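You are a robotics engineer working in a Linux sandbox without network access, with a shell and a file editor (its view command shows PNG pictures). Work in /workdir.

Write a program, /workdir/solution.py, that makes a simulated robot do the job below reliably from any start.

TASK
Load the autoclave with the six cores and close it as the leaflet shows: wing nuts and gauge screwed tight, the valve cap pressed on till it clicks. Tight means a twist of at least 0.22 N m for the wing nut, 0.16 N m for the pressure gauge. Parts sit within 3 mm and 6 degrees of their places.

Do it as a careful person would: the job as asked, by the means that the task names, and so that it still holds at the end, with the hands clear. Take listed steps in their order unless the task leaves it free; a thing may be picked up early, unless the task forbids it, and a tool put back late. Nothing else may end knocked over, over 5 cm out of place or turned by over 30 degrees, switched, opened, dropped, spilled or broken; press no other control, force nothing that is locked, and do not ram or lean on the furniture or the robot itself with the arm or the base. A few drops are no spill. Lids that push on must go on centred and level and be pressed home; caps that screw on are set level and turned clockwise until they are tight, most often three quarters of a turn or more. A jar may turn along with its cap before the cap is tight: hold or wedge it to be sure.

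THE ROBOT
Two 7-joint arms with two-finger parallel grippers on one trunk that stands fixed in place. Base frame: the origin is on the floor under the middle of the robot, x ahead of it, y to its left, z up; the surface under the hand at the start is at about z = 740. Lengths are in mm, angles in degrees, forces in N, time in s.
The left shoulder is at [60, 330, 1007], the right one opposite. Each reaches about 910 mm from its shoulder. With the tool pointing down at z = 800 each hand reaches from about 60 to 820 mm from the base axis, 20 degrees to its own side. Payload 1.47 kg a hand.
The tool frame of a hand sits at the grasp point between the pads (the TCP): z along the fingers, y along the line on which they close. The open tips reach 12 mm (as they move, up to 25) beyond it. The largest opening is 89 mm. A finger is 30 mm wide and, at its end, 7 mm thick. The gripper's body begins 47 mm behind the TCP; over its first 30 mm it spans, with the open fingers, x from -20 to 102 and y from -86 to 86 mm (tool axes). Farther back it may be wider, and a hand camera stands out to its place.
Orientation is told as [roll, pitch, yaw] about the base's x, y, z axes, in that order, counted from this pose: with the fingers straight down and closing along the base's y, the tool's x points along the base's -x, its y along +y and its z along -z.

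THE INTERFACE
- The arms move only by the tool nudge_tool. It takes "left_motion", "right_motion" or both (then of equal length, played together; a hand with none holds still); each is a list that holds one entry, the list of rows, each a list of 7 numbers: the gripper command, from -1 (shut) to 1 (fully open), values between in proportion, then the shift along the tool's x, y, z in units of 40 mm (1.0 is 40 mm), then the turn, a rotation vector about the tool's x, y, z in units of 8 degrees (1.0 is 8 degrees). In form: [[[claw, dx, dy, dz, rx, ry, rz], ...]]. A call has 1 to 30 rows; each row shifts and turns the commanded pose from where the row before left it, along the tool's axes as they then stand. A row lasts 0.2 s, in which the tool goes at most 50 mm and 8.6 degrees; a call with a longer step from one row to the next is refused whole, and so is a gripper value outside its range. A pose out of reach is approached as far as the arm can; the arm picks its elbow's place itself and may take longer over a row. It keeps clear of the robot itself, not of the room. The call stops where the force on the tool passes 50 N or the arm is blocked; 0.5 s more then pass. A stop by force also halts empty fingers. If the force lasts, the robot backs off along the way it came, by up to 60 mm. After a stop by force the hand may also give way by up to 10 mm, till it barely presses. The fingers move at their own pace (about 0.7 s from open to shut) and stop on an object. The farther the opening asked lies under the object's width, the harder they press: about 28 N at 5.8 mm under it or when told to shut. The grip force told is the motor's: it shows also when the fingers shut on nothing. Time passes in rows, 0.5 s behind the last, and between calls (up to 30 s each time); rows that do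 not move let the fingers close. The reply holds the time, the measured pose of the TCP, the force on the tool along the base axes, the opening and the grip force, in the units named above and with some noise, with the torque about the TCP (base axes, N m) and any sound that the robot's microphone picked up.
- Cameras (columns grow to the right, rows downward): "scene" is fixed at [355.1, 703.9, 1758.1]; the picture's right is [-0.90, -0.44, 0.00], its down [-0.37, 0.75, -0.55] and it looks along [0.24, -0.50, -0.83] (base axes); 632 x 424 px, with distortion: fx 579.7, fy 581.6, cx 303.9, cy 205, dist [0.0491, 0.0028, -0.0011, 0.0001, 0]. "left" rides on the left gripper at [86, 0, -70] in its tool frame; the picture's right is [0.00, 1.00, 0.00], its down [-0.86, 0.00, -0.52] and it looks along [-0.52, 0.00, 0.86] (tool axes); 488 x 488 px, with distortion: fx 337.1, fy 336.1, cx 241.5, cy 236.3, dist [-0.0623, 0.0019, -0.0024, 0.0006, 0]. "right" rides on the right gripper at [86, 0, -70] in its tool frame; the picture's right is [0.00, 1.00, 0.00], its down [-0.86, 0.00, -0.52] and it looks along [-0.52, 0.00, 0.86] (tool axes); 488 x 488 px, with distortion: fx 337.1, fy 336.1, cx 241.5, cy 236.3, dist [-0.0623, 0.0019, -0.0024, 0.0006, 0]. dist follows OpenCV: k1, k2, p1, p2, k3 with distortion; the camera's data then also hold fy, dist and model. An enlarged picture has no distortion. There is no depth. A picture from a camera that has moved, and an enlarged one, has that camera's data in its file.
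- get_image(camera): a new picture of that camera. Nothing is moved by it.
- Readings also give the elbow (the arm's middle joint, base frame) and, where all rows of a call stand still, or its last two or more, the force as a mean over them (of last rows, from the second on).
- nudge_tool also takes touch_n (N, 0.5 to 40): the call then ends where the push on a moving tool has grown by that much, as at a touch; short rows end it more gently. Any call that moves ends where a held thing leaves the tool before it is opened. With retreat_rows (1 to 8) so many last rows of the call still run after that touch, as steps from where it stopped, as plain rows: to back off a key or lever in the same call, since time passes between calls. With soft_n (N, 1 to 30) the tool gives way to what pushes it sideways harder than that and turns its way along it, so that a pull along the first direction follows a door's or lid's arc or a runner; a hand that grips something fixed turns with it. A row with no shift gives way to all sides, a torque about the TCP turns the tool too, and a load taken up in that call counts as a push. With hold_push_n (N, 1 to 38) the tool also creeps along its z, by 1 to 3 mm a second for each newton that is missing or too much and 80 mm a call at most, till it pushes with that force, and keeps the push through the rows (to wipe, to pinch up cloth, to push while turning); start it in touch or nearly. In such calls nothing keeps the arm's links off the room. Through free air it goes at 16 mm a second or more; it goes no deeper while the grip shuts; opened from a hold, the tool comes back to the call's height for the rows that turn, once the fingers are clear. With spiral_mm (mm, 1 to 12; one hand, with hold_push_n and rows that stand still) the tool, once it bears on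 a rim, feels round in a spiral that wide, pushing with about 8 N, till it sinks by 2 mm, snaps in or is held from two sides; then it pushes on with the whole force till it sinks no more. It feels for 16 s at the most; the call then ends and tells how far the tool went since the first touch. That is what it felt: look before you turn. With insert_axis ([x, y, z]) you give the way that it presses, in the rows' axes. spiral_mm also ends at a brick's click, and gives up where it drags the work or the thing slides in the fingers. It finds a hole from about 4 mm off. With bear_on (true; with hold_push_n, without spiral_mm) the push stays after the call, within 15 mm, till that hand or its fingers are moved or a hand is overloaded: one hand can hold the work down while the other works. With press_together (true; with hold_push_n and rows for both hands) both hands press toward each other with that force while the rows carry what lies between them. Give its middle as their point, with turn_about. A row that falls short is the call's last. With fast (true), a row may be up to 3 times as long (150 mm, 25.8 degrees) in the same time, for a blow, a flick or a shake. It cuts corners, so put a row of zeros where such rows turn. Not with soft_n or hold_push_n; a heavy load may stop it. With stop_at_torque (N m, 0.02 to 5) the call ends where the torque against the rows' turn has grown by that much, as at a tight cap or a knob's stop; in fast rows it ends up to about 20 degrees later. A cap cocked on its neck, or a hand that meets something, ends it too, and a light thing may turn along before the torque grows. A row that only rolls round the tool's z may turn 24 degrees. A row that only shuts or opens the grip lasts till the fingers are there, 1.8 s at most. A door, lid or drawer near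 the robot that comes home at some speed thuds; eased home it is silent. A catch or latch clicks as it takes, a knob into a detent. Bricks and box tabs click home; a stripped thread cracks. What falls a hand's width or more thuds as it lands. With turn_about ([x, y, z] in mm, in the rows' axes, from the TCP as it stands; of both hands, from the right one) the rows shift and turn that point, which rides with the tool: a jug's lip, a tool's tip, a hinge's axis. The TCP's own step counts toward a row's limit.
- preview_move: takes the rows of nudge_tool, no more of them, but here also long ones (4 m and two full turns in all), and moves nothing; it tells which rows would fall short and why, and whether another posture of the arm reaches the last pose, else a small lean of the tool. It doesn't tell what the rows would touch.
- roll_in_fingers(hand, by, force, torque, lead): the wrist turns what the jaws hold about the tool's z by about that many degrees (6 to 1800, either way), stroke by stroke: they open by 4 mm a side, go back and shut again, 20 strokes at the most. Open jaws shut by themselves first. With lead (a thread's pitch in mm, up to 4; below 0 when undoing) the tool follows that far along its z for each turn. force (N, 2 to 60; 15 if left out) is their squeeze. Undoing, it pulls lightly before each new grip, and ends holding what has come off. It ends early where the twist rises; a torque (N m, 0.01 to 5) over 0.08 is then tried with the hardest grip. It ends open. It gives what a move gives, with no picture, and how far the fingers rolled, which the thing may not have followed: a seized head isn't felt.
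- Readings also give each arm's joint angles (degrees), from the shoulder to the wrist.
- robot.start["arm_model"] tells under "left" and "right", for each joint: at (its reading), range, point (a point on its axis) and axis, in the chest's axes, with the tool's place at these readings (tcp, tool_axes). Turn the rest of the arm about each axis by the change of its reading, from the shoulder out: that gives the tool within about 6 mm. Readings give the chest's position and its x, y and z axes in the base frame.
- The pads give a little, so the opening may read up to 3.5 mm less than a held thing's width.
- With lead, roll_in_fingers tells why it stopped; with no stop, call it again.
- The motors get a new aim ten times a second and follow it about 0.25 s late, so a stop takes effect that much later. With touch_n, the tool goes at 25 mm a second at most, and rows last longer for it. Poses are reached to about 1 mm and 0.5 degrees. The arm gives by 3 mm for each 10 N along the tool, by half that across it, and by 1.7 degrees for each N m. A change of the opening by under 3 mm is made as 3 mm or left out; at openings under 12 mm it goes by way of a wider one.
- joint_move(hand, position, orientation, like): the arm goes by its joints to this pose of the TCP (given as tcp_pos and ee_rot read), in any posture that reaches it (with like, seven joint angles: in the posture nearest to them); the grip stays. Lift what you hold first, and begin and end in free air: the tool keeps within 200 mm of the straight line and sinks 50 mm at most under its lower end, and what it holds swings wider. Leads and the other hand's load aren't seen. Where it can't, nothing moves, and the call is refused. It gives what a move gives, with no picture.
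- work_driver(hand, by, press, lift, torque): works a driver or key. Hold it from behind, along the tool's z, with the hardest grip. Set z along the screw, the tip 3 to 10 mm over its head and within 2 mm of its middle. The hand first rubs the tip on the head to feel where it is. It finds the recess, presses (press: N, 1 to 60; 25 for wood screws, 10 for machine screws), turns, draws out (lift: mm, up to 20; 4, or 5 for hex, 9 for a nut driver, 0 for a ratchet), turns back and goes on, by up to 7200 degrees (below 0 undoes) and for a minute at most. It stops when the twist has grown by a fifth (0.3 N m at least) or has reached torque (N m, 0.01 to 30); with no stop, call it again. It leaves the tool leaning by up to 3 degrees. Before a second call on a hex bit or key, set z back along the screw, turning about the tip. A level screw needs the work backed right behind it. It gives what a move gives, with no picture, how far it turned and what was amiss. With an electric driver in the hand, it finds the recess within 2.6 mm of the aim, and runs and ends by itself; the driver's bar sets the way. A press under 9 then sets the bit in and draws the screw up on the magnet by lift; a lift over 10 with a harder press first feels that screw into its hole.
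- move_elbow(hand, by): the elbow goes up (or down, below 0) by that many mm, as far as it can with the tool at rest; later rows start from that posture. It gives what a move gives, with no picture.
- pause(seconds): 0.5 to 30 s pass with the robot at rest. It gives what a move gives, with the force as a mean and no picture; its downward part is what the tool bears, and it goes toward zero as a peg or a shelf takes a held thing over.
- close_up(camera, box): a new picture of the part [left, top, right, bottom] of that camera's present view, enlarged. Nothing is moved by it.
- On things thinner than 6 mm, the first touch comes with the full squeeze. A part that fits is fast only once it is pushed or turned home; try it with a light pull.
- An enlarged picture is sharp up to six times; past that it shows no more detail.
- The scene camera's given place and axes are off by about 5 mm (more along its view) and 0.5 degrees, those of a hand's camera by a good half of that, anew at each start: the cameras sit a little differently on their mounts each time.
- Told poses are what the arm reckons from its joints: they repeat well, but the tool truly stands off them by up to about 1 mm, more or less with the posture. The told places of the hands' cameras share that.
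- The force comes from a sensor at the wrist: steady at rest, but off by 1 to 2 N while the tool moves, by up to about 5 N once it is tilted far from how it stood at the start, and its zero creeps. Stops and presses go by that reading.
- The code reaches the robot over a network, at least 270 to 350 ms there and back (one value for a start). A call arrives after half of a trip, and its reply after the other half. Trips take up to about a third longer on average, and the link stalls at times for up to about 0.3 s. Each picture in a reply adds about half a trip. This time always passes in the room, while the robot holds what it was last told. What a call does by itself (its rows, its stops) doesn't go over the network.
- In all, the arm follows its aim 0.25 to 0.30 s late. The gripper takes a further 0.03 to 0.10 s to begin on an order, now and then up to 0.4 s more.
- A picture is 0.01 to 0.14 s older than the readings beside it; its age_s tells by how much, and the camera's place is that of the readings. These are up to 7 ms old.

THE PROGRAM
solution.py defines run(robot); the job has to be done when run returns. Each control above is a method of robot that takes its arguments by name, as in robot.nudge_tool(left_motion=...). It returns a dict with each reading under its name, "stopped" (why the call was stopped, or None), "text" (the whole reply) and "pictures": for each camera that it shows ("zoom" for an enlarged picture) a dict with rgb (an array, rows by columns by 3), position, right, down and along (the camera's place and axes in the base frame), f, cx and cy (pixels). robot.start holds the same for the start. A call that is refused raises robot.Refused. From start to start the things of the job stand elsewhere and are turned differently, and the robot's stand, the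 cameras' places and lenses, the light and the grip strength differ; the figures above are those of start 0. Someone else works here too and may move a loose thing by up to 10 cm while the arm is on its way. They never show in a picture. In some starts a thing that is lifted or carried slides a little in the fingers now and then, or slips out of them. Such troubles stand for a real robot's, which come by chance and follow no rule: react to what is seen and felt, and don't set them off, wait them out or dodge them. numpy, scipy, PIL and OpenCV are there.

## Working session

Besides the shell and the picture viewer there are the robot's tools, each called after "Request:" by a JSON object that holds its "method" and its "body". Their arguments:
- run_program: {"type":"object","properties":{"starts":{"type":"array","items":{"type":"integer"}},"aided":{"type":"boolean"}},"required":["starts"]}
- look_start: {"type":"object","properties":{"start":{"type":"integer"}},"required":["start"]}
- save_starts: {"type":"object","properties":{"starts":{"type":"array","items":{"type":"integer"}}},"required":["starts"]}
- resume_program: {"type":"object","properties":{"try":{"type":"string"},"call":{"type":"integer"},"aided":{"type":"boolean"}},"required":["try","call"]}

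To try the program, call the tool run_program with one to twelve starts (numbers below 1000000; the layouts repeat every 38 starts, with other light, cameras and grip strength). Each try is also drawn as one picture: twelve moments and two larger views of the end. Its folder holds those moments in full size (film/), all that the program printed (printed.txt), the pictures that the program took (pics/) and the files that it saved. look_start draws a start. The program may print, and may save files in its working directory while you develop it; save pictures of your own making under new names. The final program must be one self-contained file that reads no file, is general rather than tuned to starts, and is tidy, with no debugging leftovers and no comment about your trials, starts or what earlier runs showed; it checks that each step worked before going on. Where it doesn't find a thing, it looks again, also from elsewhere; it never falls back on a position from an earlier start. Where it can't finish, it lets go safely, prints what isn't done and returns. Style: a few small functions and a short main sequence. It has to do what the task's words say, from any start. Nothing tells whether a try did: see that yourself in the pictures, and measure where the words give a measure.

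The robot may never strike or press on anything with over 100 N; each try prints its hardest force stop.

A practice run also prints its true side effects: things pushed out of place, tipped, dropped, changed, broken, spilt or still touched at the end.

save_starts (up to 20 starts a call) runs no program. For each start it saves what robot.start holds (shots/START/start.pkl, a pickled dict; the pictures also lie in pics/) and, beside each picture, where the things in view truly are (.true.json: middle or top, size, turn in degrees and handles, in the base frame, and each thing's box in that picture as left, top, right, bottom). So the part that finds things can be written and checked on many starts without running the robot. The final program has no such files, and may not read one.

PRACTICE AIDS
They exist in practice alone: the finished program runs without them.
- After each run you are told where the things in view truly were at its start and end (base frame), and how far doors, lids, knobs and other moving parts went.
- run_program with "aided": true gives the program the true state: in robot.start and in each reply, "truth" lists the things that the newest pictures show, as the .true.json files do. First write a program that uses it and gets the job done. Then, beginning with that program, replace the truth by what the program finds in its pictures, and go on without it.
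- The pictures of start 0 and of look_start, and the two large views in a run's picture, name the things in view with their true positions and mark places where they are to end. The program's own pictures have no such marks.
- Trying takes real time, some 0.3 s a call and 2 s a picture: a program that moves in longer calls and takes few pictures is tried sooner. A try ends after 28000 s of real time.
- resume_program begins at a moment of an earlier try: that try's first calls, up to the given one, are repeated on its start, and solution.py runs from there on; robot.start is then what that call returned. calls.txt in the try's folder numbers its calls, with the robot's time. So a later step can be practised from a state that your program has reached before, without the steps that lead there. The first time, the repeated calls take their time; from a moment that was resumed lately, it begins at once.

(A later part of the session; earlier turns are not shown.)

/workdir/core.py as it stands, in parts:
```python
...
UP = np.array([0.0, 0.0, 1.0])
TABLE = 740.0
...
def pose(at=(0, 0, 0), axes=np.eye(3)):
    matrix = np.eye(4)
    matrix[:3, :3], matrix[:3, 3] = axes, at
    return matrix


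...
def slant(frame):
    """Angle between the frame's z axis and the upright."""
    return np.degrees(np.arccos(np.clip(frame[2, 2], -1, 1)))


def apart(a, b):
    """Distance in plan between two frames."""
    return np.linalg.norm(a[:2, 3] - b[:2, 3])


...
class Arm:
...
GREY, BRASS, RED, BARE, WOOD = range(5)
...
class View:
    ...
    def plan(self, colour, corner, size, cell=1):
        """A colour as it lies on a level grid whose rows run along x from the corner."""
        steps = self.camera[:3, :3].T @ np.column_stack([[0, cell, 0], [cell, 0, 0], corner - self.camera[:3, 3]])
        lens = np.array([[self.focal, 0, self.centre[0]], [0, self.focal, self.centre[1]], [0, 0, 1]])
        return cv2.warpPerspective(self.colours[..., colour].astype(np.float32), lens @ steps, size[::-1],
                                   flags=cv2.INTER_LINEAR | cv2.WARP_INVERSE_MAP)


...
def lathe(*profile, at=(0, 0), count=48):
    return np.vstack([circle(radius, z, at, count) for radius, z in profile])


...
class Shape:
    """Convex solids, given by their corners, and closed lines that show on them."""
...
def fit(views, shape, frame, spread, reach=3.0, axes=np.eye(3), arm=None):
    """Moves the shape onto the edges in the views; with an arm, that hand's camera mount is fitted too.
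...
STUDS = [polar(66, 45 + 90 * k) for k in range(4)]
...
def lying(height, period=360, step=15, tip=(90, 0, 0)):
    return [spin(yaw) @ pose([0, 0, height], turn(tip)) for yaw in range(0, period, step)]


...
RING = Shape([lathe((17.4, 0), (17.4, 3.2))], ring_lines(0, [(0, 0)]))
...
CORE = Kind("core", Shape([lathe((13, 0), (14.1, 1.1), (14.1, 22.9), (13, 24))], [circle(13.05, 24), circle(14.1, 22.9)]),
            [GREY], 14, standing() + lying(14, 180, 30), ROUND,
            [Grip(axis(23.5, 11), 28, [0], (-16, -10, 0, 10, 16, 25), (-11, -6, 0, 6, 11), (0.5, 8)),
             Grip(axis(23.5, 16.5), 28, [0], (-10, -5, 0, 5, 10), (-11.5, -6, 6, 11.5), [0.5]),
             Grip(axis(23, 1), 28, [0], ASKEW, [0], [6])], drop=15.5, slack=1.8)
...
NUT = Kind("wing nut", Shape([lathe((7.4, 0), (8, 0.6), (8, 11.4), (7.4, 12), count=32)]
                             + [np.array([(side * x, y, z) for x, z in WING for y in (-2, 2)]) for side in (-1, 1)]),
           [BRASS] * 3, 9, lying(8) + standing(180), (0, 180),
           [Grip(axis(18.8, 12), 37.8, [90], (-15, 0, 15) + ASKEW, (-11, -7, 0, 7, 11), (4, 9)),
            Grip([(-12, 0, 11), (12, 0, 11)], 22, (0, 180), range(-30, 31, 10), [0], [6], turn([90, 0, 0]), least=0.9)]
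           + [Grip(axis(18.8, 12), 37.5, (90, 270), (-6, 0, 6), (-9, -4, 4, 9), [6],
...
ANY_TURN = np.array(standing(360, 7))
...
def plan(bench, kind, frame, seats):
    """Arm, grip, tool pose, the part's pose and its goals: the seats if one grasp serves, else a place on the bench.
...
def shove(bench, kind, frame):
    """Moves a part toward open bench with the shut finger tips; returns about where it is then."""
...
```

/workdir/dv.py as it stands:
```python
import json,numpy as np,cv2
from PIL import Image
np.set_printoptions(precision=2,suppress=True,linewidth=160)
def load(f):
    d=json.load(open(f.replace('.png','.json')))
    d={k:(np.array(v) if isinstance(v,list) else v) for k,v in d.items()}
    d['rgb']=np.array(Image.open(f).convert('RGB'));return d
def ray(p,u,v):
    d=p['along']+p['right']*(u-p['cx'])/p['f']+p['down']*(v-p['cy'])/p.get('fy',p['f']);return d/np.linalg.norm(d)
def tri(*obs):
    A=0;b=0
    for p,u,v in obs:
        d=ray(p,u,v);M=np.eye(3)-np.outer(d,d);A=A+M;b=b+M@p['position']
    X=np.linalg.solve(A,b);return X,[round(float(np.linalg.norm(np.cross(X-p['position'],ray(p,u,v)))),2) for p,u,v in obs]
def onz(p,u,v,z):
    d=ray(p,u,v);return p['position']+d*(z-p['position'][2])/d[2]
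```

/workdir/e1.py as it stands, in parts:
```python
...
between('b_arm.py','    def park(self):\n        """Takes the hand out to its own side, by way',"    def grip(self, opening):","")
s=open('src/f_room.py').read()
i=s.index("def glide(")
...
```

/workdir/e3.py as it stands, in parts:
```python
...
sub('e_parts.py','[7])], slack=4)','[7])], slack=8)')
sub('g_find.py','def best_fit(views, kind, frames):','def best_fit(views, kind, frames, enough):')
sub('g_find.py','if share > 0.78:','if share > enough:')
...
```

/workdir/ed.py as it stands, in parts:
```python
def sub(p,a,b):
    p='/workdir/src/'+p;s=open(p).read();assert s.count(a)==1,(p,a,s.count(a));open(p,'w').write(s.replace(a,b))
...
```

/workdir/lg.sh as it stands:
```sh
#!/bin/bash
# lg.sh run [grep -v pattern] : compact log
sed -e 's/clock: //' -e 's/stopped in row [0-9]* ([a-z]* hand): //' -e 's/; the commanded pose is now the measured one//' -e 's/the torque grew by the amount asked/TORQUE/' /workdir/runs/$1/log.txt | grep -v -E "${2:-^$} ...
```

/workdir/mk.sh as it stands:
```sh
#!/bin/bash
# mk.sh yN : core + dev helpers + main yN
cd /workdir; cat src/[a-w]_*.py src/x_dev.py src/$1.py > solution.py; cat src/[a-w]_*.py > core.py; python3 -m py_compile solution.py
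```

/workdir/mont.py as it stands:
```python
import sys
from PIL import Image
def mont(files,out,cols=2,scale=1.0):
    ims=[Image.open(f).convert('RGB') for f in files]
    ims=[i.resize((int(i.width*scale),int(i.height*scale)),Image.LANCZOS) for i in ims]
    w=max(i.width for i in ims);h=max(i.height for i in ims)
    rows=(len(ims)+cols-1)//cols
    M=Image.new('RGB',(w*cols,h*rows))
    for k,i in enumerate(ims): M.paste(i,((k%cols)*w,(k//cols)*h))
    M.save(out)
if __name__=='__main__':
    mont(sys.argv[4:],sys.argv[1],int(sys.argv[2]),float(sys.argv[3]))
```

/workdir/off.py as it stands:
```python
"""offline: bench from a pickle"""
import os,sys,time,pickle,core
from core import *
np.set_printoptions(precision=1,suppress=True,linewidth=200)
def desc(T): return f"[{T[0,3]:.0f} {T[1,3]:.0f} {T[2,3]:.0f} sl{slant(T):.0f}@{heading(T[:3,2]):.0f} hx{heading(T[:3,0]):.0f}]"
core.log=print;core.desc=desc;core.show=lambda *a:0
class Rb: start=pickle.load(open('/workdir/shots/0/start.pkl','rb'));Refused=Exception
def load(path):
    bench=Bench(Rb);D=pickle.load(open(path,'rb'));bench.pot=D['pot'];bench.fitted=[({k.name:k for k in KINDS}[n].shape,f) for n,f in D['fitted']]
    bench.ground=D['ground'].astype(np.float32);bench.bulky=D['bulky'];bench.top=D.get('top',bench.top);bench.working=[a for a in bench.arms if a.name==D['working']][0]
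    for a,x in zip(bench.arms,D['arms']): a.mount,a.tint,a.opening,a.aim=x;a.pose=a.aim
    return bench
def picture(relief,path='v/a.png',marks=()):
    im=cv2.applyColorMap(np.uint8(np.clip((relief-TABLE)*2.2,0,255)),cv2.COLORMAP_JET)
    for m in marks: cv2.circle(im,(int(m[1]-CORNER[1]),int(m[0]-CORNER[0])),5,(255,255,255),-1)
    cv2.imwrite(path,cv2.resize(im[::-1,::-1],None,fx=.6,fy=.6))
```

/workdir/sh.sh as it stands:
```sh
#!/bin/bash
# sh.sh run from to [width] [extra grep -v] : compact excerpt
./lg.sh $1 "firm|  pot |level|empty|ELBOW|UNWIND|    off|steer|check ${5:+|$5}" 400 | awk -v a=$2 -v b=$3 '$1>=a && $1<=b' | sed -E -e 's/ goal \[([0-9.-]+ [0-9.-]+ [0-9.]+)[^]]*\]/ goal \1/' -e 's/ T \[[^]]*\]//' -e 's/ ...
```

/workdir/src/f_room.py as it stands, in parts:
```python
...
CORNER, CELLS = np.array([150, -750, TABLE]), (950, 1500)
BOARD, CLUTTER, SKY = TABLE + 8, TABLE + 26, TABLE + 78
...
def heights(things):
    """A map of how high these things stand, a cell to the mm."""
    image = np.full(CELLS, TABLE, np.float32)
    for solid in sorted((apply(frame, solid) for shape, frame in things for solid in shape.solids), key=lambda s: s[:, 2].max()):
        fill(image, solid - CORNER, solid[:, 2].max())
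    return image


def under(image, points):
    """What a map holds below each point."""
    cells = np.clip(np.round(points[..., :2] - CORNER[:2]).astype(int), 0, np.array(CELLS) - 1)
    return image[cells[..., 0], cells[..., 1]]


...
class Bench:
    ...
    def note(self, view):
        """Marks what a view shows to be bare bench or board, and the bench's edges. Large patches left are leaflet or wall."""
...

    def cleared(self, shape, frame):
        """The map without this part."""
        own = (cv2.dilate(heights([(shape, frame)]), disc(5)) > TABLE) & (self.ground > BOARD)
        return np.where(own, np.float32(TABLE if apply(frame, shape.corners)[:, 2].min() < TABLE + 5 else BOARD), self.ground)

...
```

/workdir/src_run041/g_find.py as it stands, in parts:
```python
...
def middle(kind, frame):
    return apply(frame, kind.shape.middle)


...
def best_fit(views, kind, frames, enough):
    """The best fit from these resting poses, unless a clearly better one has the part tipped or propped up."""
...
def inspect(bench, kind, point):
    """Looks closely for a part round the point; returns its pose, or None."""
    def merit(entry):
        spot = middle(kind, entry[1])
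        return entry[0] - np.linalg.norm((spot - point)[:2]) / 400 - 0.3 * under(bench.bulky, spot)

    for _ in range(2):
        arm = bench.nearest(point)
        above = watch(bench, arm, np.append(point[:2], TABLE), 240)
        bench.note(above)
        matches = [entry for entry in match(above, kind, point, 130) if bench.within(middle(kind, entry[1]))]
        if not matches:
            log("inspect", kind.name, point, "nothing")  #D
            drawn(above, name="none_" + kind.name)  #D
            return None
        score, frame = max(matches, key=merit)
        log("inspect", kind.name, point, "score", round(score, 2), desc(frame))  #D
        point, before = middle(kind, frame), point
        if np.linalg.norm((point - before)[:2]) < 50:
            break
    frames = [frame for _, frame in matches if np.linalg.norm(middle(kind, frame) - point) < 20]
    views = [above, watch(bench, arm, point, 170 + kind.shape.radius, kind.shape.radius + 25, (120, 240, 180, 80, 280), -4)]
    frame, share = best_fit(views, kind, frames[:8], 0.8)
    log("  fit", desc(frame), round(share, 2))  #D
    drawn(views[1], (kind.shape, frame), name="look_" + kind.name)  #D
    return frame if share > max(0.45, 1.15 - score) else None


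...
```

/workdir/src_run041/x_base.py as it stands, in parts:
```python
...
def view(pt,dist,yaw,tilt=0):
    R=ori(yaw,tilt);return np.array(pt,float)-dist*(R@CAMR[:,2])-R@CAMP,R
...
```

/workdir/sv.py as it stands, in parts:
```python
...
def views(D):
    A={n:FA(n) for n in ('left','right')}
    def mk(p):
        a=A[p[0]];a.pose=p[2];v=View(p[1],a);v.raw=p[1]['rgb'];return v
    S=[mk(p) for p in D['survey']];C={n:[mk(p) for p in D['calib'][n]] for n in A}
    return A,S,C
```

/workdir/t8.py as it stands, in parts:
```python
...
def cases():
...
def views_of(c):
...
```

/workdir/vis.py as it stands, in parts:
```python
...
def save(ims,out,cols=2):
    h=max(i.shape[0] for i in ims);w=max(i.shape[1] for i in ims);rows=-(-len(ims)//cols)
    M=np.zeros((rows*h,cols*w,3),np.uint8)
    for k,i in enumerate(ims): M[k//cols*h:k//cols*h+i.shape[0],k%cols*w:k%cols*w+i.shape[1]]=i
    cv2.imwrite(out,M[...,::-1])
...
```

```bash
cd /workdir && python3 mont.py v/a.png 3 0.65 runs/046_start3/0976_look_wingnut.jpg runs/046_start3/0981_hover_wingnut.jpg runs/046_start3/1192_hover_wingnut.jpg; grep -E "^ (97[6-9]|98[0-3]) " runs/046_start3/log.txt | cut -c1-330
```

```text
 976     level [452.2 125.2 746.7 sl89.9@-91 hx-0.7] 0.46 loose [0.77, 0.79, 0.79, 0.62, 0.69, 0.48, 0.42, 0.52, 0.79, 0.61, 0.45, 0.36, 0.77, 0.76, 0.79, 0.63, 0.69, 0.68]
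 976   fit [452.1 124.6 746.9 sl89.2@-88 hx1.9] 0.79
 976 plan wing nut right cost 2.52 of 40 relay [435.0 115.0 740.0 sl0.0@0 hx0.0] tool [455.5 105.5 766.0 sl171.3@-173 hx-87.9] in part [3.0 -18.7 19.4 sl90.0@98 hx49.8]
 981   hover [451.8 126.1 747.1 sl89.2@-88 hx2.0] 0.79
 981     off [-0.35 -1.38 90.21]
 982     off end [ 0.15 -0.08 90.31]
 983     miss [ 0.25  0.42 14.31]
 983   down right [455.5 107.5 780.4 sl171.0@-173 hx-87.8] err [0. 0. 0.] w 49.8 F [-0.4  1.5  1.7] T [-0.22 -0.03 -0.01] clock: 1957.3 stopped in row 9 (right hand): TOUCH
 983 TROUBLE something is in the way of the wing nut
```

View /workdir/v/a.png

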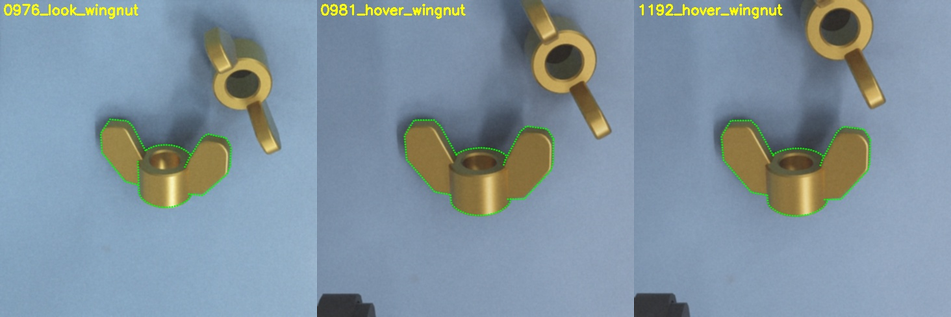

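```bash
cd /workdir && cat > /tmp/e8.py <<'EOF'
from ed import *
sub('f_room.py','''    def cleared(self, shape, frame):''','''    def mistrust(self, view, point):
        """Marks all that a view takes in round a point as cluttered, since things may have come to lie there."""
        around = heights([(Shape([lathe((120, 0), (120, 1))]), pose([*point[:2], TABLE]))]) > TABLE
        self.ground[around & (sum(view.plan(colour, CORNER, CELLS) for colour in (GREY, BRASS, RED)) > 0.6)] = CLUTTER

    def cleared(self, shape, frame):''')
sub('f_room.py','''"""Marks all that a view takes in round a point as cluttered, since things may have come to lie there."""''','''"""Marks anew what a view shows round a point, since things may have come to lie there."""''')
sub('f_room.py','def mistrust(','def renew(')
sub('g_find.py','''        bench.note(above)
''','''        if bench.doubt:
            bench.renew(above, point)
        bench.note(above)
''')
sub('g_find.py','''    frame, share = best_fit(views, kind, frames[:8], 0.8)
''','''    bench.note(views[1])
    frame, share = best_fit(views, kind, frames[:8], 0.8)
''')
sub('g_find.py','''        spot = middle(kind, entry[1])
        return entry[0] - np.linalg.norm((spot - point)[:2]) / 400 - 0.3 * under(bench.bulky, spot)
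''','''        spot = middle(kind, entry[1])
        off = np.linalg.norm((spot - point)[:2])
        return entry[0] + 0.2 * (off < 22) - off / 400 - 0.3 * under(bench.bulky, spot)
''')
EOF
python3 /tmp/e8.py; ./sh.sh 046_start11 140 195 200 "inspect"; grep -E "^ (1[45][0-9]|1[6-9][0-9]) .*check" runs/046_start11/log.txt | cut -c1-150; echo ...; ./sh.sh 046_start11 700 875 180 "hover|miss|refused|STAGE"
```

```text
 143 miss [ 0.14 0.79 -0.09]
 146 miss [1.04 0.19 9.95]
 146 set: rise 12.7 gap 6.9 part [677.4 -40.7 771.0 sl0.3@7 hx174.9] goal 676.5 -40.8 764.1 left [661.2 -39.2 812.0 sl170.8@0 hx-4.8] w 27.5 F [0.1 0.3 0.2] 248.4 TOUCH
 158 tray [1.1 -0.5 -80.0 sl0.0@0 hx0.2] -> [1.1 -0.5 -80.0 sl0.0@143 hx0.2] 0.9 core in tray [24.74 -1.41 3.98]
 158 TROUBLE no hand gets there
 169 tray [1.1 -0.5 -80.0 sl0.0@143 hx0.2] -> [1.1 -0.6 -80.1 sl0.1@130 hx0.2] 0.9 core in tray [24.9 -1.69 3.56]
 169 TROUBLE no hand gets there
 180 tray [1.1 -0.6 -80.1 sl0.1@130 hx0.2] -> [1.1 -0.6 -80.1 sl0.1@121 hx0.2] 0.91 core in tray [24.84 -1.68 3.99]
 180 TROUBLE no hand gets there
 191 tray [1.1 -0.6 -80.1 sl0.1@121 hx0.2] -> [1.1 -0.6 -80.1 sl0.1@103 hx0.2] 0.9 core in tray [28.26 -1.04 5.08]
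 158   check core [25.9 -1.8 -76.0 sl8.9@8 hx1.2] seat [29.2 -0.4 -76.0 sl0.0@0 hx0.2] 0.77
 169   check core [26.0 -2.2 -76.5 sl8.7@13 hx1.8] seat [29.2 -0.4 -76.0 sl0.0@143 hx0.2] 0.78
 180   check core [26.0 -2.2 -76.1 sl8.8@12 hx3.5] seat [29.2 -0.5 -76.0 sl0.1@130 hx0.2] 0.76
 191   check core [29.4 -1.6 -75.0 sl0.2@140 hx6.6] seat [29.2 -0.5 -76.1 sl0.1@121 hx0.2] 0.73
...
 701 fit [512.4 -362.9 755.2 sl0.1@118 hx0.6] 0.96
 701 plan washer right cost 1.8 of 12 direct tool [517.6 -359.8 775.3 sl180.0@0 hx30.6] in part [-6.0 0.0 20.1 sl180.0@0 hx180.0]
 708 shut right [518.0 -360.0 774.3 sl179.7@76 hx31.0] err [ 0.63 0.52 -0.56] w 19.2 F [0.34 0.68 0.93] 1299.2
 712 in hand [-7.3 0.1 19.5 sl179.8@-54 hx-179.6] 0.9
 719 set: rise 6.0 gap 5.7 part [694.5 -86.9 859.9 sl0.2@161 hx-73.3] goal 694.5 -86.9 854.2 right [692.3 -79.9 879.4 sl180.0@0 hx107.1] w 19.2 F [1.2 0.4 1.6] 1317.2 TOUCH
 734 inspect wing nut [ 824.07 -425.2 748. ] score 0.82 [824.1 -436.2 748.0 sl90.0@90 hx180.0]
 737 fit [824.3 -436.2 748.4 sl90.2@91 hx-179.2] 0.88
 737 shove wing nut 10.96 right [805.2 -459.6 769.6 sl160.0@-30 hx-30.0] [37.6 65.12 0. ]
 743 shoved right [841.9 -394.8 769.9 sl159.9@-30 hx-29.8] err [-0.9 -0.33 0.27] w 0.0 F [-0.3 -0.8 3.2] 1377.7
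 747 inspect wing nut [ 850.41 -379.66 748.39] score 0.78 [859.9 -385.1 748.0 sl90.0@120 hx-150.0]
 750 fit [858.4 -386.7 748.1 sl90.6@114 hx-155.8] 0.89
 750 shove wing nut 11.41 right [858.5 -402.1 769.6 sl140.0@-45 hx16.8] [-12.93 73.32 0. ]
 755 shoved right [845.6 -329.4 770.0 sl139.9@-46 hx16.6] err [ 0.04 -0.59 0.45] w 0.0 F [ 0. -0.8 2.3] 1416.8
 759 inspect wing nut [ 844.78 -325.38 747.95] score 0.78 [845.5 -322.1 748.0 sl90.0@135 hx-135.0]
 762 fit [848.2 -320.1 747.7 sl89.9@142 hx-128.2] 0.83
 762 shove wing nut 10.28 right [839.4 -348.7 770.0 sl160.0@-30 hx11.8] [-13.22 74.95 0. ]
 767 shoved right [827.8 -273.8 768.3 sl159.6@-31 hx11.7] err [ 1.57 -0.06 -1.66] w 0.0 F [0. 0.1 1.6] 1456.0
 771 inspect wing nut [ 830.32 -260.82 747.72] score 0.78 [839.3 -263.8 748.0 sl90.0@90 hx180.0]
 774 fit [842.2 -264.0 748.1 sl90.5@99 hx-171.3] 0.93
 774 shove wing nut 10.33 right [838.2 -230.2 770.0 sl160.0@30 hx-11.8] [-13.46 -76.31 0. ]
 780 shoved right [825.7 -307.0 771.7 sl160.0@29 hx-12.0] err [ 1. -0.49 1.74] w 0.0 F [0.4 1.2 2.2] 1495.5
 784 inspect wing nut [ 831.06 -306.6 748.02] score 0.8 [830.1 -329.5 748.0 sl90.0@90 hx180.0]
 787 fit [832.3 -329.8 748.1 sl90.6@95 hx-174.8] 0.91
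 787 shove wing nut 9.91 right [839.6 -350.1 770.0 sl160.0@-30 hx11.8] [-12.77 72.4 0. ]
 793 shoved right [827.8 -277.5 768.5 sl159.6@-30 hx11.8] err [ 0.97 0.24 -1.46] w 0.0 F [0. 0.4 1.3] 1535.1
 797 inspect wing nut [ 822.38 -268.18 748.02] score 0.79 [819.4 -267.1 748.0 sl90.0@90 hx180.0]
 800 fit [823.7 -267.6 748.3 sl90.5@101 hx-168.7] 0.94
 800 shove wing nut 9.65 right [837.9 -233.3 769.7 sl160.0@30 hx110.6] [-76.64 -27.9 0. ]
 806 shoved right [761.8 -261.6 771.2 sl160.1@31 hx110.8] err [ 0.51 -0.43 1.5 ] w 0.0 F [1.6 1.3 3. ] 1578.7
 810 inspect wing nut [ 767.88 -276.42 748.24] score 0.78 [760.7 -291.0 748.0 sl90.0@105 hx-165.0]
 814 fit [760.0 -292.0 747.9 sl90.4@104 hx-166.2] 0.93
 814 plan wing nut right cost 1.38 of 2 relay [480.0 100.0 748.0 sl90.0@111 hx-158.7] tool [756.7 -281.4 766.7 sl177.8@3 hx14.0] in part [-6.5 -17.8 11.0 sl90.0@70 hx-20.0]
 822 shut right [755.9 -282.4 766.5 sl178.2@-13 hx14.0] err [-0.64 -0.69 -0.06] w 22.0 F [0.13 1.33 1.26] 1615.4
 826 in hand [0.2 10.8 18.9 sl90.6@-90 hx0.3] 0.93
 836 set: rise 3.7 gap 3.2 part [480.4 100.6 751.3 sl90.2@-168 hx101.7] goal 480.0 100.0 748.0 right [470.8 92.3 769.0 sl161.9@99 hx102.3] w 22.0 F [0.3 1.3 1.5] 1642.7 TOUCH
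 848 TROUBLE the wing nut does not go into its place
 863 inspect wing nut [470. 90.7 839.3] score 0.75 [475.6 100.5 748.0 sl90.0@-165 hx-75.0]
 866 fit [475.9 99.2 753.1 sl112.9@-168 hx-80.5] 0.58
 866 plan wing nut left cost 3.22 of 152 direct tool [449.9 93.7 766.8 sl122.1@12 hx12.0] in part [-0.0 -22.9 19.2 sl125.0@90 hx-90.0]
 873 shut left [448.3 94.2 766.6 sl122.1@12 hx11.6] err [-0.93 -0.14 -0.08] w 38.0 F [ 0.52 -0.71 0.38] 1716.0
```

```bash
cd /workdir && grep -E "^ (158|169|180|191) .*level" runs/046_start11/log.txt | cut -c1-200; rm -f v/a.png; python3 mont.py v/a.png 4 0.5 runs/046_start11/0158_check* runs/046_start11/0191_check*; cat > d1.py <<'EOF'
from off import *
b=load('runs/046_start11/bench731.pkl' if os.path.exists('runs/046_start11/bench731.pkl') else sorted(__import__('glob').glob('runs/046_start11/bench7*.pkl'))[0]);core.glide=lambda *a:None;core.lower=lambda *a:9;Arm.move=lambda *a,**k:0
fr=pose([824,-436,740])@lying(8)[12];print(desc(fr))
for hop in range(3):
    fr=shove(b,NUT,fr)
    if plan(b,NUT,fr,b.pot@pose(STUDS[0]+26.5*UP)@ANY_TURN): break
EOF
./mk.sh y9; python3 d1.py
```

```text
 158     level [28.7 -1.8 -76.5 sl0.0@-115 hx4.5] 0.62 loose [0.61, 0.64, 0.77, 0.65, 0.61, 0.61, 0.59, 0.64, 0.73, 0.63, 0.6, 0.6]
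 169     level [28.7 -1.9 -76.3 sl0.1@161 hx4.8] 0.6 loose [0.59, 0.62, 0.78, 0.62, 0.6, 0.58, 0.61, 0.64, 0.76, 0.59, 0.58, 0.59]
 180     level [28.7 -1.9 -76.3 sl0.1@129 hx10.7] 0.59 loose [0.6, 0.63, 0.76, 0.63, 0.6, 0.6, 0.59, 0.63, 0.75, 0.61, 0.58, 0.6]
 191     level [29.4 -1.6 -75.0 sl0.2@140 hx6.6] 0.73 loose [0.57, 0.62, 0.77, 0.62, 0.57, 0.79, 0.59, 0.63, 0.77, 0.58, 0.57, 0.6]
[824 -436 748 sl90@90 hx180]
shove wing nut -3.78 right [845 -408 771 sl156@-0 hx-32] [-37.5 -65.    0. ] 13.646375483707061
plan wing nut right cost 1.52 of 16 relay [480 100 740 sl0@0 hx0] tool [791 -467 767 sl170@-35 hx89] in part [-3 -19 21 sl96@82 hx81]
```

View /workdir/v/a.png

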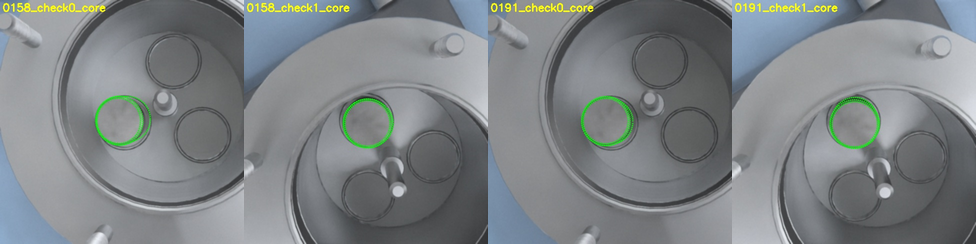

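```bash
cd /workdir && ls runs/046_start11/*check*core* | sed 's/.*\///' | head -14 | tr '\n' ' '; python3 - <<'EOF'
from PIL import Image
import glob
fs=sorted(glob.glob('runs/046_start11/*check0_core*'))
pick=[fs[0],fs[3],fs[4],fs[5]]
W=Image.new('RGB',(1000,500))
for i,f in enumerate(pick):
    for j in (0,1):
        im=Image.open(f.replace('check0',f'check{j}'))
        im=im.crop((150,130,370,350)) if i<2 and j==0 else im.crop((140,130,360,350)) if i<2 else im.crop((60,60,430,430))
        W.paste(im.resize((250,250),Image.LANCZOS),(250*i,250*j))
W.save('v/a.png')
EOF
```

```text
0158_check0_core.jpg 0158_check1_core.jpg 0169_check0_core.jpg 0169_check1_core.jpg 0180_check0_core.jpg 0180_check1_core.jpg 0191_check0_core.jpg 0191_check1_core.jpg 0238_check0_core.jpg 0238_check1_core.jpg 0281_check0_core.jpg 0281_check1_core.jpg 0360_check0_core.jpg 0360_check1_core.jpg 
```

View /workdir/v/a.png

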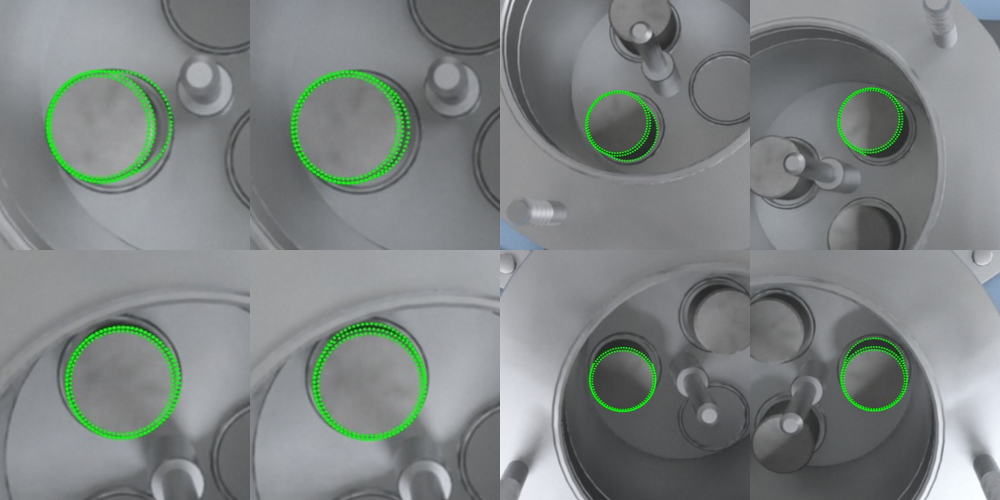

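```bash
cd /workdir && cat t8.py; cat src/y12.py; grep -l "coax" runs/*/log.txt | tr '\n' ' '; ls runs/046_start11/pics | head -5;  grep -h -E "check core" runs/0[34]*/log.txt | awk '{print $7}' | sed -E 's/sl([0-9]+).*/\1/' | sort -n | uniq -c | tr '\n' ';'
```

```text
# offline: all core checks of the runs, with measures of "the ring is empty"
from core import *
import glob,pickle,re,sys
from dv import load
from multiprocessing import Pool
np.set_printoptions(precision=2,suppress=True,linewidth=180)
def P(s):
    m=re.search(r'\[(\S+) (\S+) (\S+) sl(\S+)@(\S+) hx(\S+)\]',s);x,y,z,sl,at,hx=map(float,m.groups())
    return pose([x,y,z],turn(polar(sl,at+90)))@spin(hx)
class A: pass
def cases():
    for run in sorted(glob.glob('runs/03[5-8]*')+glob.glob('runs/04*')):
        L=open(run+'/log.txt').read().split('\n');pots=[];arm='right'
        for i,l in enumerate(L):
            w=l.split()
            if len(w)<3: continue
            if w[1]=='pot' and w[2][0]=='[': pots.append((int(w[0]),P(l)))
            m=re.search(r'(plan \S+|coaxed) (left|right)',l)
            if m: arm=m[2]
            if w[1:3]==['check','core']:
                yield run,int(w[0]),pots[-2:],arm,P(l),P(l[l.index('seat'):]),any('EMPTY' in x for x in L[i+1:i+4])
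def views_of(c):
    run,n,pots,arm,frame,seat,empty=c
    B=sorted((int(re.search(r'bench(\d+)',f)[1]),f) for f in glob.glob(run+'/bench*.pkl'))
    B=[f for k,f in B if k<n]
    if not B: return
    D=pickle.load(open(B[-1],'rb'));views=[]
    for k,pot in pots:
        calls=[int(l.split()[0]) for l in open(run+'/calls.txt') if 'close_up' in l]
        f=sorted(glob.glob(f'{run}/pics/*_zoom.png'),key=lambda x:int(x.split('/')[-1].split('_')[0]))
        if len(f)!=len(calls) or k-1 not in calls: return
        p=load(f[calls.index(k-1)]);a=A();a.mount,a.tint=D['arms'][arm=='right'][:2];a.width=89
        a.pose=pose(p['position'],np.column_stack([p['right'],p['down'],p['along']]))@inverse(CAMERA)
        v=View(p,a,[(WALL,pot),(FOOT,pot)]+[({k.name:k for k in KINDS}[nm].shape,pot@fr) for nm,fr in D['fitted']]);v.rebase(pot);views.append(v)
    return views
TOP=Shape([lathe((14.1,22.9),(13,24))],[circle(13.05,24)])
def one(c):
    views=views_of(c)
    if not views: return
    run,n,pots,arm,frame,seat,empty=c
    frame,share=best_fit(views,CORE,[seat],0.9)
    sp=(1,1,.1,.1,.1,.1)
    al=fit(views,RING,seat,sp,2)[1]
    top=fit(views,TOP,frame,(.3,.3,.3,.5,.5,.1),1)[1]
    top1=[fit([v],TOP,frame,(.3,.3,.3,.5,.5,.1),1)[1] for v in views]
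    for v in views: v.blockers.append((CORE.shape,frame))
    vis=fit(views,RING,seat,sp,2)[1]
    return f"{'EMPTY' if empty else 'full '} {run[5:]:12s} {n:4d} dz {frame[2,3]-seat[2,3]:5.1f} sl {slant(frame):4.1f} share {share:.2f} ring {al:.2f} vis {vis:.2f} top {top:.2f} {np.array(top1)}"
import core;core.log=lambda *a:None;core.desc=lambda *a:None
if __name__=='__main__':
    with Pool(4) as p: print('\n'.join(sorted(r for r in p.map(one,list(cases())) if r)))


def run(robot):
    """cores dropped off centre on purpose"""
    global steer
    robot=Counted(robot);bench=Bench(robot);plain=steer;off=[np.zeros(3)]
    def skewed(arm,tool): plain(arm,pose(off[0])@tool)
    steer=skewed
    flip=robot.start['left_tcp_pos'][0]*10%2>=1
    try:
        find_pot(bench)
        tray=persist(install,bench,CARRIER,pose(-80*UP)@CARRIER.turns)
        for ring,o in zip(RINGS,(polar(3.8,90),polar(3.8,120),polar(3.8,60)) if bench.pot[0,3]>620 else (polar(3.5,0),polar(3.8,30),polar(3.8,-30))):
            off[0]=o
            persist(install,bench,CORE,pose(ring+4*UP)@ANY_TURN,tray)
        truths(robot,'concrete','carrier')
    except Lost as e:
        log('LOST',e);print('LOST',e)
runs/036_start39/log.txt runs/037_start77/log.txt runs/040_start7/log.txt runs/041_start40/log.txt runs/045_start18/log.txt 000_left.json
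000_left.png
000_right.json
000_right.png
000_scene.json
    177 0;      4 1;      3 2;      2 3;      1 4;      1 5;      2 6;      3 8;     15 9;      3 10;      2 11;      1 17;      1 20;      4 23;      1 24;      1 25;
```

```bash
cd /workdir && cat > t13.py <<'EOF'
from t8 import *
def two(c):
    views=views_of(c)
    if not views: return
    run,n,pots,arm,frame,seat,empty=c
    al=fit(views,RING,seat,(1,1,.1,.1,.1,.1),2)[1];out=[]
    for mask in (0,1):
        if mask:
            for v in views: v.blockers.append((RING,seat))
        lev=fit(views,CORE.shape,seat,(3,3,3,.3,.3,12),5)
        f,s=best_fit(views,CORE,[seat],0.9);out.append((lev[1],s,slant(f),f[2,3]-seat[2,3],apart(f,seat)))
    return run[5:],n,al,out
if __name__=='__main__':
    with Pool(2) as p: R=[r for r in p.map(two,list(cases())) if r]
    pickle.dump(R,open('/tmp/t13.pkl','wb'))
EOF
time python3 t13.py; cat > t14.py <<'EOF'
import pickle,numpy as np
R=pickle.load(open('/tmp/t13.pkl','rb'));good=[]
for run,n,al,o in R:
    if max(o[0][2],o[1][2])>4 or min(o[0][3],o[1][3])<-2.5 or max(o[0][3],o[1][3])>2.5 or max(o[0][4],o[1][4])>2.5 or o[1][1]<.6 or al>.75:
        print(f'{run:12s}{n:4d} ring {al:.2f}',' | '.join('lev %.2f best %.2f sl %4.1f dz %4.1f off %.1f'%x for x in o))
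    else: good.append([al,*o[0],*o[1]])
good=np.array(good);np.set_printoptions(precision=2,suppress=True,linewidth=170);print(len(good));print(np.percentile(good,[0,10,50,90,100],axis=0))
EOF
python3 t14.py
```

```text
035_start1   161 ring 0.99 lev 0.57 best 0.57 sl  0.0 dz -2.3 off 0.6 | lev 0.57 best 0.57 sl  0.0 dz -2.3 off 0.6
035_start1   211 ring 0.96 lev 0.47 best 0.47 sl  0.1 dz -9.6 off 0.3 | lev 0.49 best 0.49 sl  0.1 dz -9.7 off 0.3
035_start1   253 ring 0.37 lev 0.94 best 0.94 sl  0.1 dz -0.4 off 2.7 | lev 0.94 best 0.94 sl  0.1 dz -0.3 off 2.7
035_start1   264 ring 0.34 lev 0.92 best 0.92 sl  0.1 dz  0.0 off 2.8 | lev 0.93 best 0.93 sl  0.1 dz -0.1 off 2.8
035_start1   275 ring 0.36 lev 0.91 best 0.91 sl  0.1 dz -0.0 off 2.8 | lev 0.92 best 0.92 sl  0.1 dz -0.1 off 2.8
035_start1   286 ring 0.36 lev 0.94 best 0.94 sl  0.1 dz -0.2 off 2.8 | lev 0.94 best 0.94 sl  0.1 dz -0.2 off 2.8
035_start1   297 ring 0.34 lev 0.92 best 0.92 sl  0.1 dz -0.1 off 2.8 | lev 0.93 best 0.93 sl  0.1 dz -0.2 off 2.8
035_start1   306 ring 0.95 lev 0.49 best 0.49 sl  0.1 dz -8.8 off 0.2 | lev 0.51 best 0.51 sl  0.1 dz -8.8 off 0.1
035_start6   127 ring 1.00 lev 0.55 best 0.55 sl  0.0 dz -2.4 off 0.5 | lev 0.57 best 0.57 sl  0.0 dz -2.5 off 0.5
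035_start6   166 ring 0.64 lev 0.75 best 0.90 sl  9.8 dz  1.7 off 3.7 | lev 0.82 best 0.82 sl  0.2 dz  1.6 off 0.3
035_start6   177 ring 0.64 lev 0.73 best 0.92 sl  9.8 dz  2.0 off 3.7 | lev 0.80 best 0.92 sl  9.8 dz  2.0 off 3.7
035_start6   188 ring 0.62 lev 0.74 best 0.90 sl  9.8 dz  1.5 off 3.8 | lev 0.78 best 0.91 sl  9.9 dz  1.5 off 3.8
035_start6   199 ring 0.65 lev 0.75 best 0.93 sl  9.8 dz  1.7 off 3.7 | lev 0.81 best 0.93 sl  9.8 dz  1.7 off 3.7
035_start6   211 ring 0.64 lev 0.71 best 0.90 sl  9.7 dz  2.2 off 3.7 | lev 0.77 best 0.90 sl  9.7 dz  2.2 off 3.7
036_start39  208 ring 0.47 lev 0.62 best 0.94 sl 10.0 dz  2.1 off 3.7 | lev 0.66 best 0.95 sl  9.8 dz  2.1 off 3.7
036_start39  222 ring 0.46 lev 0.62 best 0.95 sl  9.9 dz  2.3 off 3.6 | lev 0.69 best 0.94 sl  9.8 dz  2.3 off 3.5
036_start39  237 ring 0.45 lev 0.61 best 0.95 sl  9.8 dz  2.1 off 3.5 | lev 0.69 best 0.94 sl  9.7 dz  2.1 off 3.4
036_start39  252 ring 0.44 lev 0.66 best 0.94 sl  9.8 dz  2.3 off 3.4 | lev 0.76 best 0.94 sl  9.7 dz  2.3 off 3.4
036_start39  266 ring 0.46 lev 0.64 best 0.94 sl  9.8 dz  2.0 off 3.5 | lev 0.70 best 0.94 sl  9.8 dz  2.0 off 3.5
036_start44  168 ring 0.99 lev 0.55 best 0.55 sl  0.0 dz -4.7 off 0.7 | lev 0.58 best 0.58 sl  0.0 dz -4.7 off 0.6
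036_start44  186 ring 0.99 lev 0.55 best 0.55 sl  0.0 dz -5.1 off 0.7 | lev 0.54 best 0.54 sl  0.0 dz -5.1 off 0.7
036_start44  204 ring 1.00 lev 0.54 best 0.54 sl  0.0 dz -4.7 off 0.7 | lev 0.53 best 0.53 sl  0.0 dz -4.7 off 0.8
036_start44  225 ring 0.98 lev 0.56 best 0.56 sl  0.0 dz -3.3 off 0.8 | lev 0.58 best 0.58 sl  0.0 dz -3.2 off 0.7
037_start44  136 ring 0.99 lev 0.56 best 0.56 sl  0.0 dz -4.8 off 0.7 | lev 0.55 best 0.55 sl  0.0 dz -4.7 off 0.7
037_start77  162 ring 0.74 lev 0.62 best 0.62 sl  0.0 dz -1.0 off 0.6 | lev 0.62 best 0.84 sl  4.6 dz -0.9 off 1.1
037_start77  377 ring 0.45 lev 0.54 best 0.92 sl 11.9 dz  2.5 off 5.1 | lev 0.64 best 0.92 sl 11.8 dz  2.5 off 5.0
037_start77  391 ring 0.45 lev 0.52 best 0.92 sl 11.1 dz  2.7 off 4.3 | lev 0.62 best 0.92 sl 11.0 dz  2.7 off 4.3
037_start77  405 ring 0.46 lev 0.56 best 0.92 sl 10.8 dz  2.3 off 4.0 | lev 0.64 best 0.92 sl 10.7 dz  2.2 off 3.9
037_start77  420 ring 0.47 lev 0.62 best 0.92 sl 10.3 dz  2.2 off 3.3 | lev 0.67 best 0.92 sl 10.1 dz  2.2 off 3.3
037_start77  435 ring 0.49 lev 0.57 best 0.94 sl 10.2 dz  2.2 off 3.5 | lev 0.70 best 0.94 sl 10.0 dz  2.2 off 3.4
037_start77  451 ring 0.49 lev 0.63 best 0.93 sl  9.7 dz  2.0 off 3.0 | lev 0.70 best 0.93 sl  9.7 dz  2.0 off 3.0
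037_start77  466 ring 0.54 lev 0.74 best 0.95 sl  6.5 dz  1.4 off 1.8 | lev 0.79 best 0.95 sl  6.4 dz  1.3 off 1.8
037_start77  477 ring 0.56 lev 0.76 best 0.95 sl  6.5 dz  1.4 off 1.7 | lev 0.81 best 0.95 sl  6.4 dz  1.3 off 1.7
038_start3   126 ring 0.99 lev 0.62 best 0.62 sl  0.0 dz -3.1 off 0.6 | lev 0.61 best 0.61 sl  0.0 dz -3.1 off 0.6
038_start3   179 ring 0.96 lev 0.55 best 0.55 sl  0.0 dz -9.4 off 0.4 | lev 0.55 best 0.55 sl  0.0 dz -9.5 off 0.4
038_start3   313 ring 0.90 lev 0.54 best 0.54 sl  0.0 dz -9.7 off 0.5 | lev 0.53 best 0.53 sl  0.0 dz -9.8 off 0.6
038_start4   124 ring 1.00 lev 0.60 best 0.60 sl  0.0 dz -2.5 off 0.2 | lev 0.60 best 0.60 sl  0.0 dz -2.5 off 0.2
038_start4   173 ring 0.97 lev 0.50 best 0.63 sl 24.0 dz -7.0 off 6.5 | lev 0.49 best 0.65 sl 22.4 dz -7.7 off 6.0
038_start4   316 ring 0.94 lev 0.52 best 0.52 sl  0.0 dz -8.4 off 0.2 | lev 0.53 best 0.53 sl  0.0 dz -8.5 off 0.2
040_start2   349 ring 0.96 lev 0.53 best 0.53 sl  0.1 dz -9.6 off 0.4 | lev 0.54 best 0.54 sl  0.1 dz -9.8 off 0.6
040_start2   379 ring 0.96 lev 0.53 best 0.53 sl  0.1 dz -9.1 off 0.4 | lev 0.56 best 0.56 sl  0.1 dz -9.1 off 0.4
040_start7   191 ring 0.58 lev 0.58 best 0.79 sl  3.7 dz -0.1 off 3.1 | lev 0.58 best 0.58 sl  0.1 dz -0.8 off 2.6
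040_start7   218 ring 0.44 lev 0.92 best 0.92 sl  0.1 dz  0.1 off 3.4 | lev 0.94 best 0.94 sl  0.1 dz  0.0 off 3.4
040_start7   383 ring 0.83 lev 0.50 best 0.50 sl  0.0 dz -7.8 off 0.4 | lev 0.52 best 0.52 sl  0.0 dz -7.8 off 0.3
041_start12  304 ring 0.85 lev 0.49 best 0.49 sl  0.0 dz -8.6 off 0.3 | lev 0.52 best 0.60 sl 26.0 dz -7.7 off 7.3
041_start12  388 ring 0.53 lev 0.53 best 0.76 sl  5.0 dz  0.5 off 2.6 | lev 0.50 best 0.77 sl  4.4 dz  0.7 off 2.4
041_start40  155 ring 0.73 lev 0.64 best 0.74 sl  9.5 dz  0.4 off 3.7 | lev 0.66 best 0.66 sl  0.0 dz -0.2 off 0.7
041_start40  180 ring 0.78 lev 0.56 best 0.65 sl 10.6 dz  1.4 off 1.9 | lev 0.64 best 0.64 sl  0.1 dz  0.4 off 2.2
041_start40  241 ring 0.56 lev 0.59 best 0.59 sl  0.2 dz  1.2 off 2.4 | lev 0.59 best 0.59 sl  0.1 dz  1.3 off 2.3
041_start40  279 ring 0.63 lev 0.81 best 0.81 sl  0.0 dz -0.9 off 0.2 | lev 0.74 best 0.82 sl  4.6 dz -1.3 off 2.0
045_start1   442 ring 0.88 lev 0.50 best 0.50 sl  0.0 dz -9.0 off 0.6 | lev 0.52 best 0.52 sl  0.0 dz -9.0 off 0.7
045_start1   464 ring 0.91 lev 0.50 best 0.50 sl  0.0 dz -9.0 off 0.8 | lev 0.50 best 0.50 sl  0.0 dz -9.0 off 0.8
045_start18  205 ring 0.59 lev 0.47 best 0.72 sl  7.2 dz -1.4 off 3.6 | lev 0.54 best 0.54 sl  0.1 dz -2.1 off 1.5
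045_start18  230 ring 0.39 lev 0.50 best 0.69 sl  9.5 dz -0.1 off 0.3 | lev 0.46 best 0.59 sl  6.0 dz -1.0 off 5.3
045_start18  366 ring 0.92 lev 0.53 best 0.53 sl  0.0 dz -8.5 off 0.1 | lev 0.54 best 0.54 sl  0.0 dz -8.6 off 0.1
046_start1   417 ring 0.65 lev 0.57 best 0.57 sl  0.0 dz -9.2 off 2.1 | lev 0.56 best 0.56 sl  0.0 dz -9.2 off 2.1
046_start1   439 ring 0.63 lev 0.58 best 0.58 sl  0.0 dz -8.8 off 2.0 | lev 0.58 best 0.58 sl  0.0 dz -8.8 off 2.0
046_start1   460 ring 0.64 lev 0.59 best 0.59 sl  0.0 dz -8.9 off 2.0 | lev 0.56 best 0.64 sl 21.5 dz -6.2 off 8.2
046_start1   481 ring 0.65 lev 0.55 best 0.55 sl  0.0 dz -9.1 off 2.0 | lev 0.55 best 0.64 sl 26.6 dz -5.7 off 5.9
046_start1   502 ring 0.66 lev 0.57 best 0.57 sl  0.0 dz -9.0 off 2.1 | lev 0.56 best 0.56 sl  0.0 dz -9.0 off 2.1
046_start1   523 ring 0.65 lev 0.57 best 0.57 sl  0.0 dz -8.9 off 2.1 | lev 0.57 best 0.65 sl 23.3 dz -7.4 off 5.0
046_start1   544 ring 0.65 lev 0.55 best 0.55 sl  0.0 dz -8.8 off 2.1 | lev 0.58 best 0.67 sl 20.3 dz -7.9 off 3.5
046_start1   565 ring 0.65 lev 0.58 best 0.58 sl  0.0 dz -8.9 off 2.1 | lev 0.57 best 0.57 sl  0.0 dz -8.9 off 2.1
046_start1   586 ring 0.65 lev 0.56 best 0.56 sl  0.0 dz -8.7 off 2.1 | lev 0.57 best 0.57 sl  0.0 dz -8.6 off 2.1
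046_start1   607 ring 0.67 lev 0.57 best 0.57 sl  0.0 dz -8.8 off 2.0 | lev 0.57 best 0.57 sl  0.0 dz -8.8 off 2.0
046_start11  158 ring 0.72 lev 0.54 best 0.75 sl  8.9 dz  0.2 off 3.7 | lev 0.60 best 0.75 sl  8.9 dz  0.4 off 3.6
046_start11  169 ring 0.69 lev 0.61 best 0.76 sl  8.9 dz -0.4 off 3.7 | lev 0.61 best 0.61 sl  0.0 dz -0.7 off 1.5
046_start11  180 ring 0.69 lev 0.61 best 0.76 sl  8.7 dz -0.2 off 3.6 | lev 0.60 best 0.60 sl  0.1 dz -0.5 off 1.4
046_start11  191 ring 0.69 lev 0.56 best 0.77 sl  8.7 dz  0.6 off 3.7 | lev 0.56 best 0.73 sl  9.1 dz  1.0 off 3.7
046_start11  360 ring 0.84 lev 0.47 best 0.47 sl  0.0 dz -9.1 off 0.4 | lev 0.46 best 0.46 sl  0.0 dz -9.1 off 0.4
046_start2   152 ring 0.75 lev 0.78 best 0.78 sl  0.2 dz  0.1 off 0.7 | lev 0.75 best 0.75 sl  0.2 dz  1.2 off 0.3
046_start2   317 ring 0.92 lev 0.52 best 0.60 sl 21.8 dz -8.0 off 6.6 | lev 0.52 best 0.61 sl 19.9 dz -8.7 off 6.0
046_start3   418 ring 0.78 lev 0.54 best 0.54 sl  0.0 dz -8.6 off 0.9 | lev 0.54 best 0.66 sl 21.7 dz -7.2 off 6.3
046_start4   159 ring 0.75 lev 0.75 best 0.75 sl  0.1 dz  1.3 off 1.0 | lev 0.75 best 0.75 sl  0.2 dz  1.2 off 0.9
112
[[ 0.41  0.59  0.59  0.01 -1.82  0.07  0.47  0.62  0.01 -1.8   0.06]
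 [ 0.45  0.76  0.76  0.02 -0.2   0.35  0.71  0.73  0.03 -0.23  0.29]
 [ 0.52  0.86  0.86  0.09  0.24  0.85  0.83  0.84  0.09  0.22  0.83]
 [ 0.69  0.93  0.93  0.15  1.12  1.26  0.93  0.93  0.16  1.08  1.22]
 [ 0.75  0.97  0.97  0.25  1.4   1.92  0.96  0.96  2.98  1.35  1.79]]
real	4m28.822s
user	8m23.307s
sys	0m1.692s
```

```bash
cd /workdir && ./sh.sh 046_start11 1474 1556 215 "miss|inspect|hover"; rm -f v/a.png; python3 mont.py v/a.png 3 0.65 runs/046_start11/1550_check* $(ls runs/046_start11/15*hand_gauge* | awk '$1<"runs/046_start11/1550"' | tail -1)
```

```text
1477 fit [479.6 -94.2 751.9 sl91.0@169 hx-100.5] 0.8
1477 plan gauge left cost 1.53 of 300 direct tool [432.2 -86.0 768.3 sl144.0@7 hx-172.3] in part [0.6 17.3 47.8 sl123.1@-102 hx-66.2]
1486 shut left [432.0 -87.9 768.3 sl143.9@7 hx-172.4] err [-0.2 -1.28 0.31] w 49.5 F [-0.01 -0.14 2.77] 3164.1
1490 in hand [-28.8 -10.8 41.9 sl125.2@18 hx-78.2] 0.91
1493 set: rise -3.0 gap 4.0 part [647.8 -40.9 888.3 sl0.3@-117 hx20.9] goal 647.1 -40.5 884.3 left [642.9 -25.1 937.6 sl125.4@-79 hx-50.6] w 49.5 F [ 0.3 -0.9 1.1] 3178.5 TOUCH
1496 in hand [-28.3 -9.9 41.9 sl125.2@17 hx-78.8] 0.91
1499 set: rise -3.0 gap 4.7 part [648.8 -40.7 889.0 sl0.1@133 hx21.4] goal 647.2 -40.7 884.2 left [643.8 -24.3 937.6 sl125.1@-78 hx-50.6] w 49.5 F [-0.3 -0.8 1.1] 3186.6 TOUCH
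1502 in hand [-29.5 -8.8 41.6 sl124.4@14 hx-80.3] 0.93
1506 set: rise -3.0 gap 4.3 part [647.1 -41.6 888.5 sl0.2@126 hx21.2] goal 647.4 -40.6 884.1 left [641.8 -25.3 937.3 sl124.3@-77 hx-52.6] w 49.5 F [-0.1 -0.8 1.2] 3195.9 TOUCH
1509 in hand [-30.3 -6.2 41.4 sl124.1@10 hx-82.7] 0.91
1512 set: rise -3.0 gap 4.5 part [647.9 -39.5 888.5 sl0.2@-38 hx20.9] goal 647.2 -40.3 884.1 left [642.9 -23.5 937.4 sl124.2@-75 hx-56.4] w 49.5 F [ 0.2 -0.6 0.6] 3204.2 TOUCH
1515 in hand [-30.6 -5.0 41.1 sl123.5@8 hx-84.0] 0.88
1519 set: rise -3.0 gap 4.6 part [647.6 -42.2 888.7 sl0.4@-147 hx21.4] goal 647.3 -40.7 884.2 left [641.9 -26.1 937.3 sl123.6@-73 hx-58.6] w 49.5 F [ 0.3 -0.5 0.9] 3213.2 TOUCH
1522 in hand [-30.8 -4.7 41.0 sl123.3@8 hx-84.1] 0.84
1526 set: rise -3.0 gap 4.4 part [647.4 -39.6 888.6 sl0.3@-117 hx21.4] goal 647.2 -40.7 884.2 left [642.1 -23.6 937.2 sl123.6@-73 hx-58.5] w 49.5 F [ 0.3 -0.7 0.8] 3222.3 TOUCH
1529 in hand [-31.0 -4.5 40.7 sl122.8@7 hx-84.6] 0.84
1532 set: rise -3.0 gap 4.5 part [648.2 -42.0 888.8 sl0.2@84 hx21.2] goal 647.2 -40.7 884.3 left [642.6 -25.6 937.1 sl122.6@-72 hx-58.8] w 49.5 F [ 0.2 -0.4 0.6] 3230.3 TOUCH
1535 in hand [-31.5 -1.8 40.6 sl122.6@4 hx-87.2] 0.88
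1538 set: rise -3.0 gap -2.3 part [651.9 -38.1 882.0 sl0.5@-173 hx21.3] goal 647.2 -40.7 884.3 left [645.9 -21.9 930.4 sl122.5@-70 hx-64.2] err [2.08 1.34 0.67] w 49.5 F [2.6 0.1 1.2] 3240.3
1552 !! heard: thud
```

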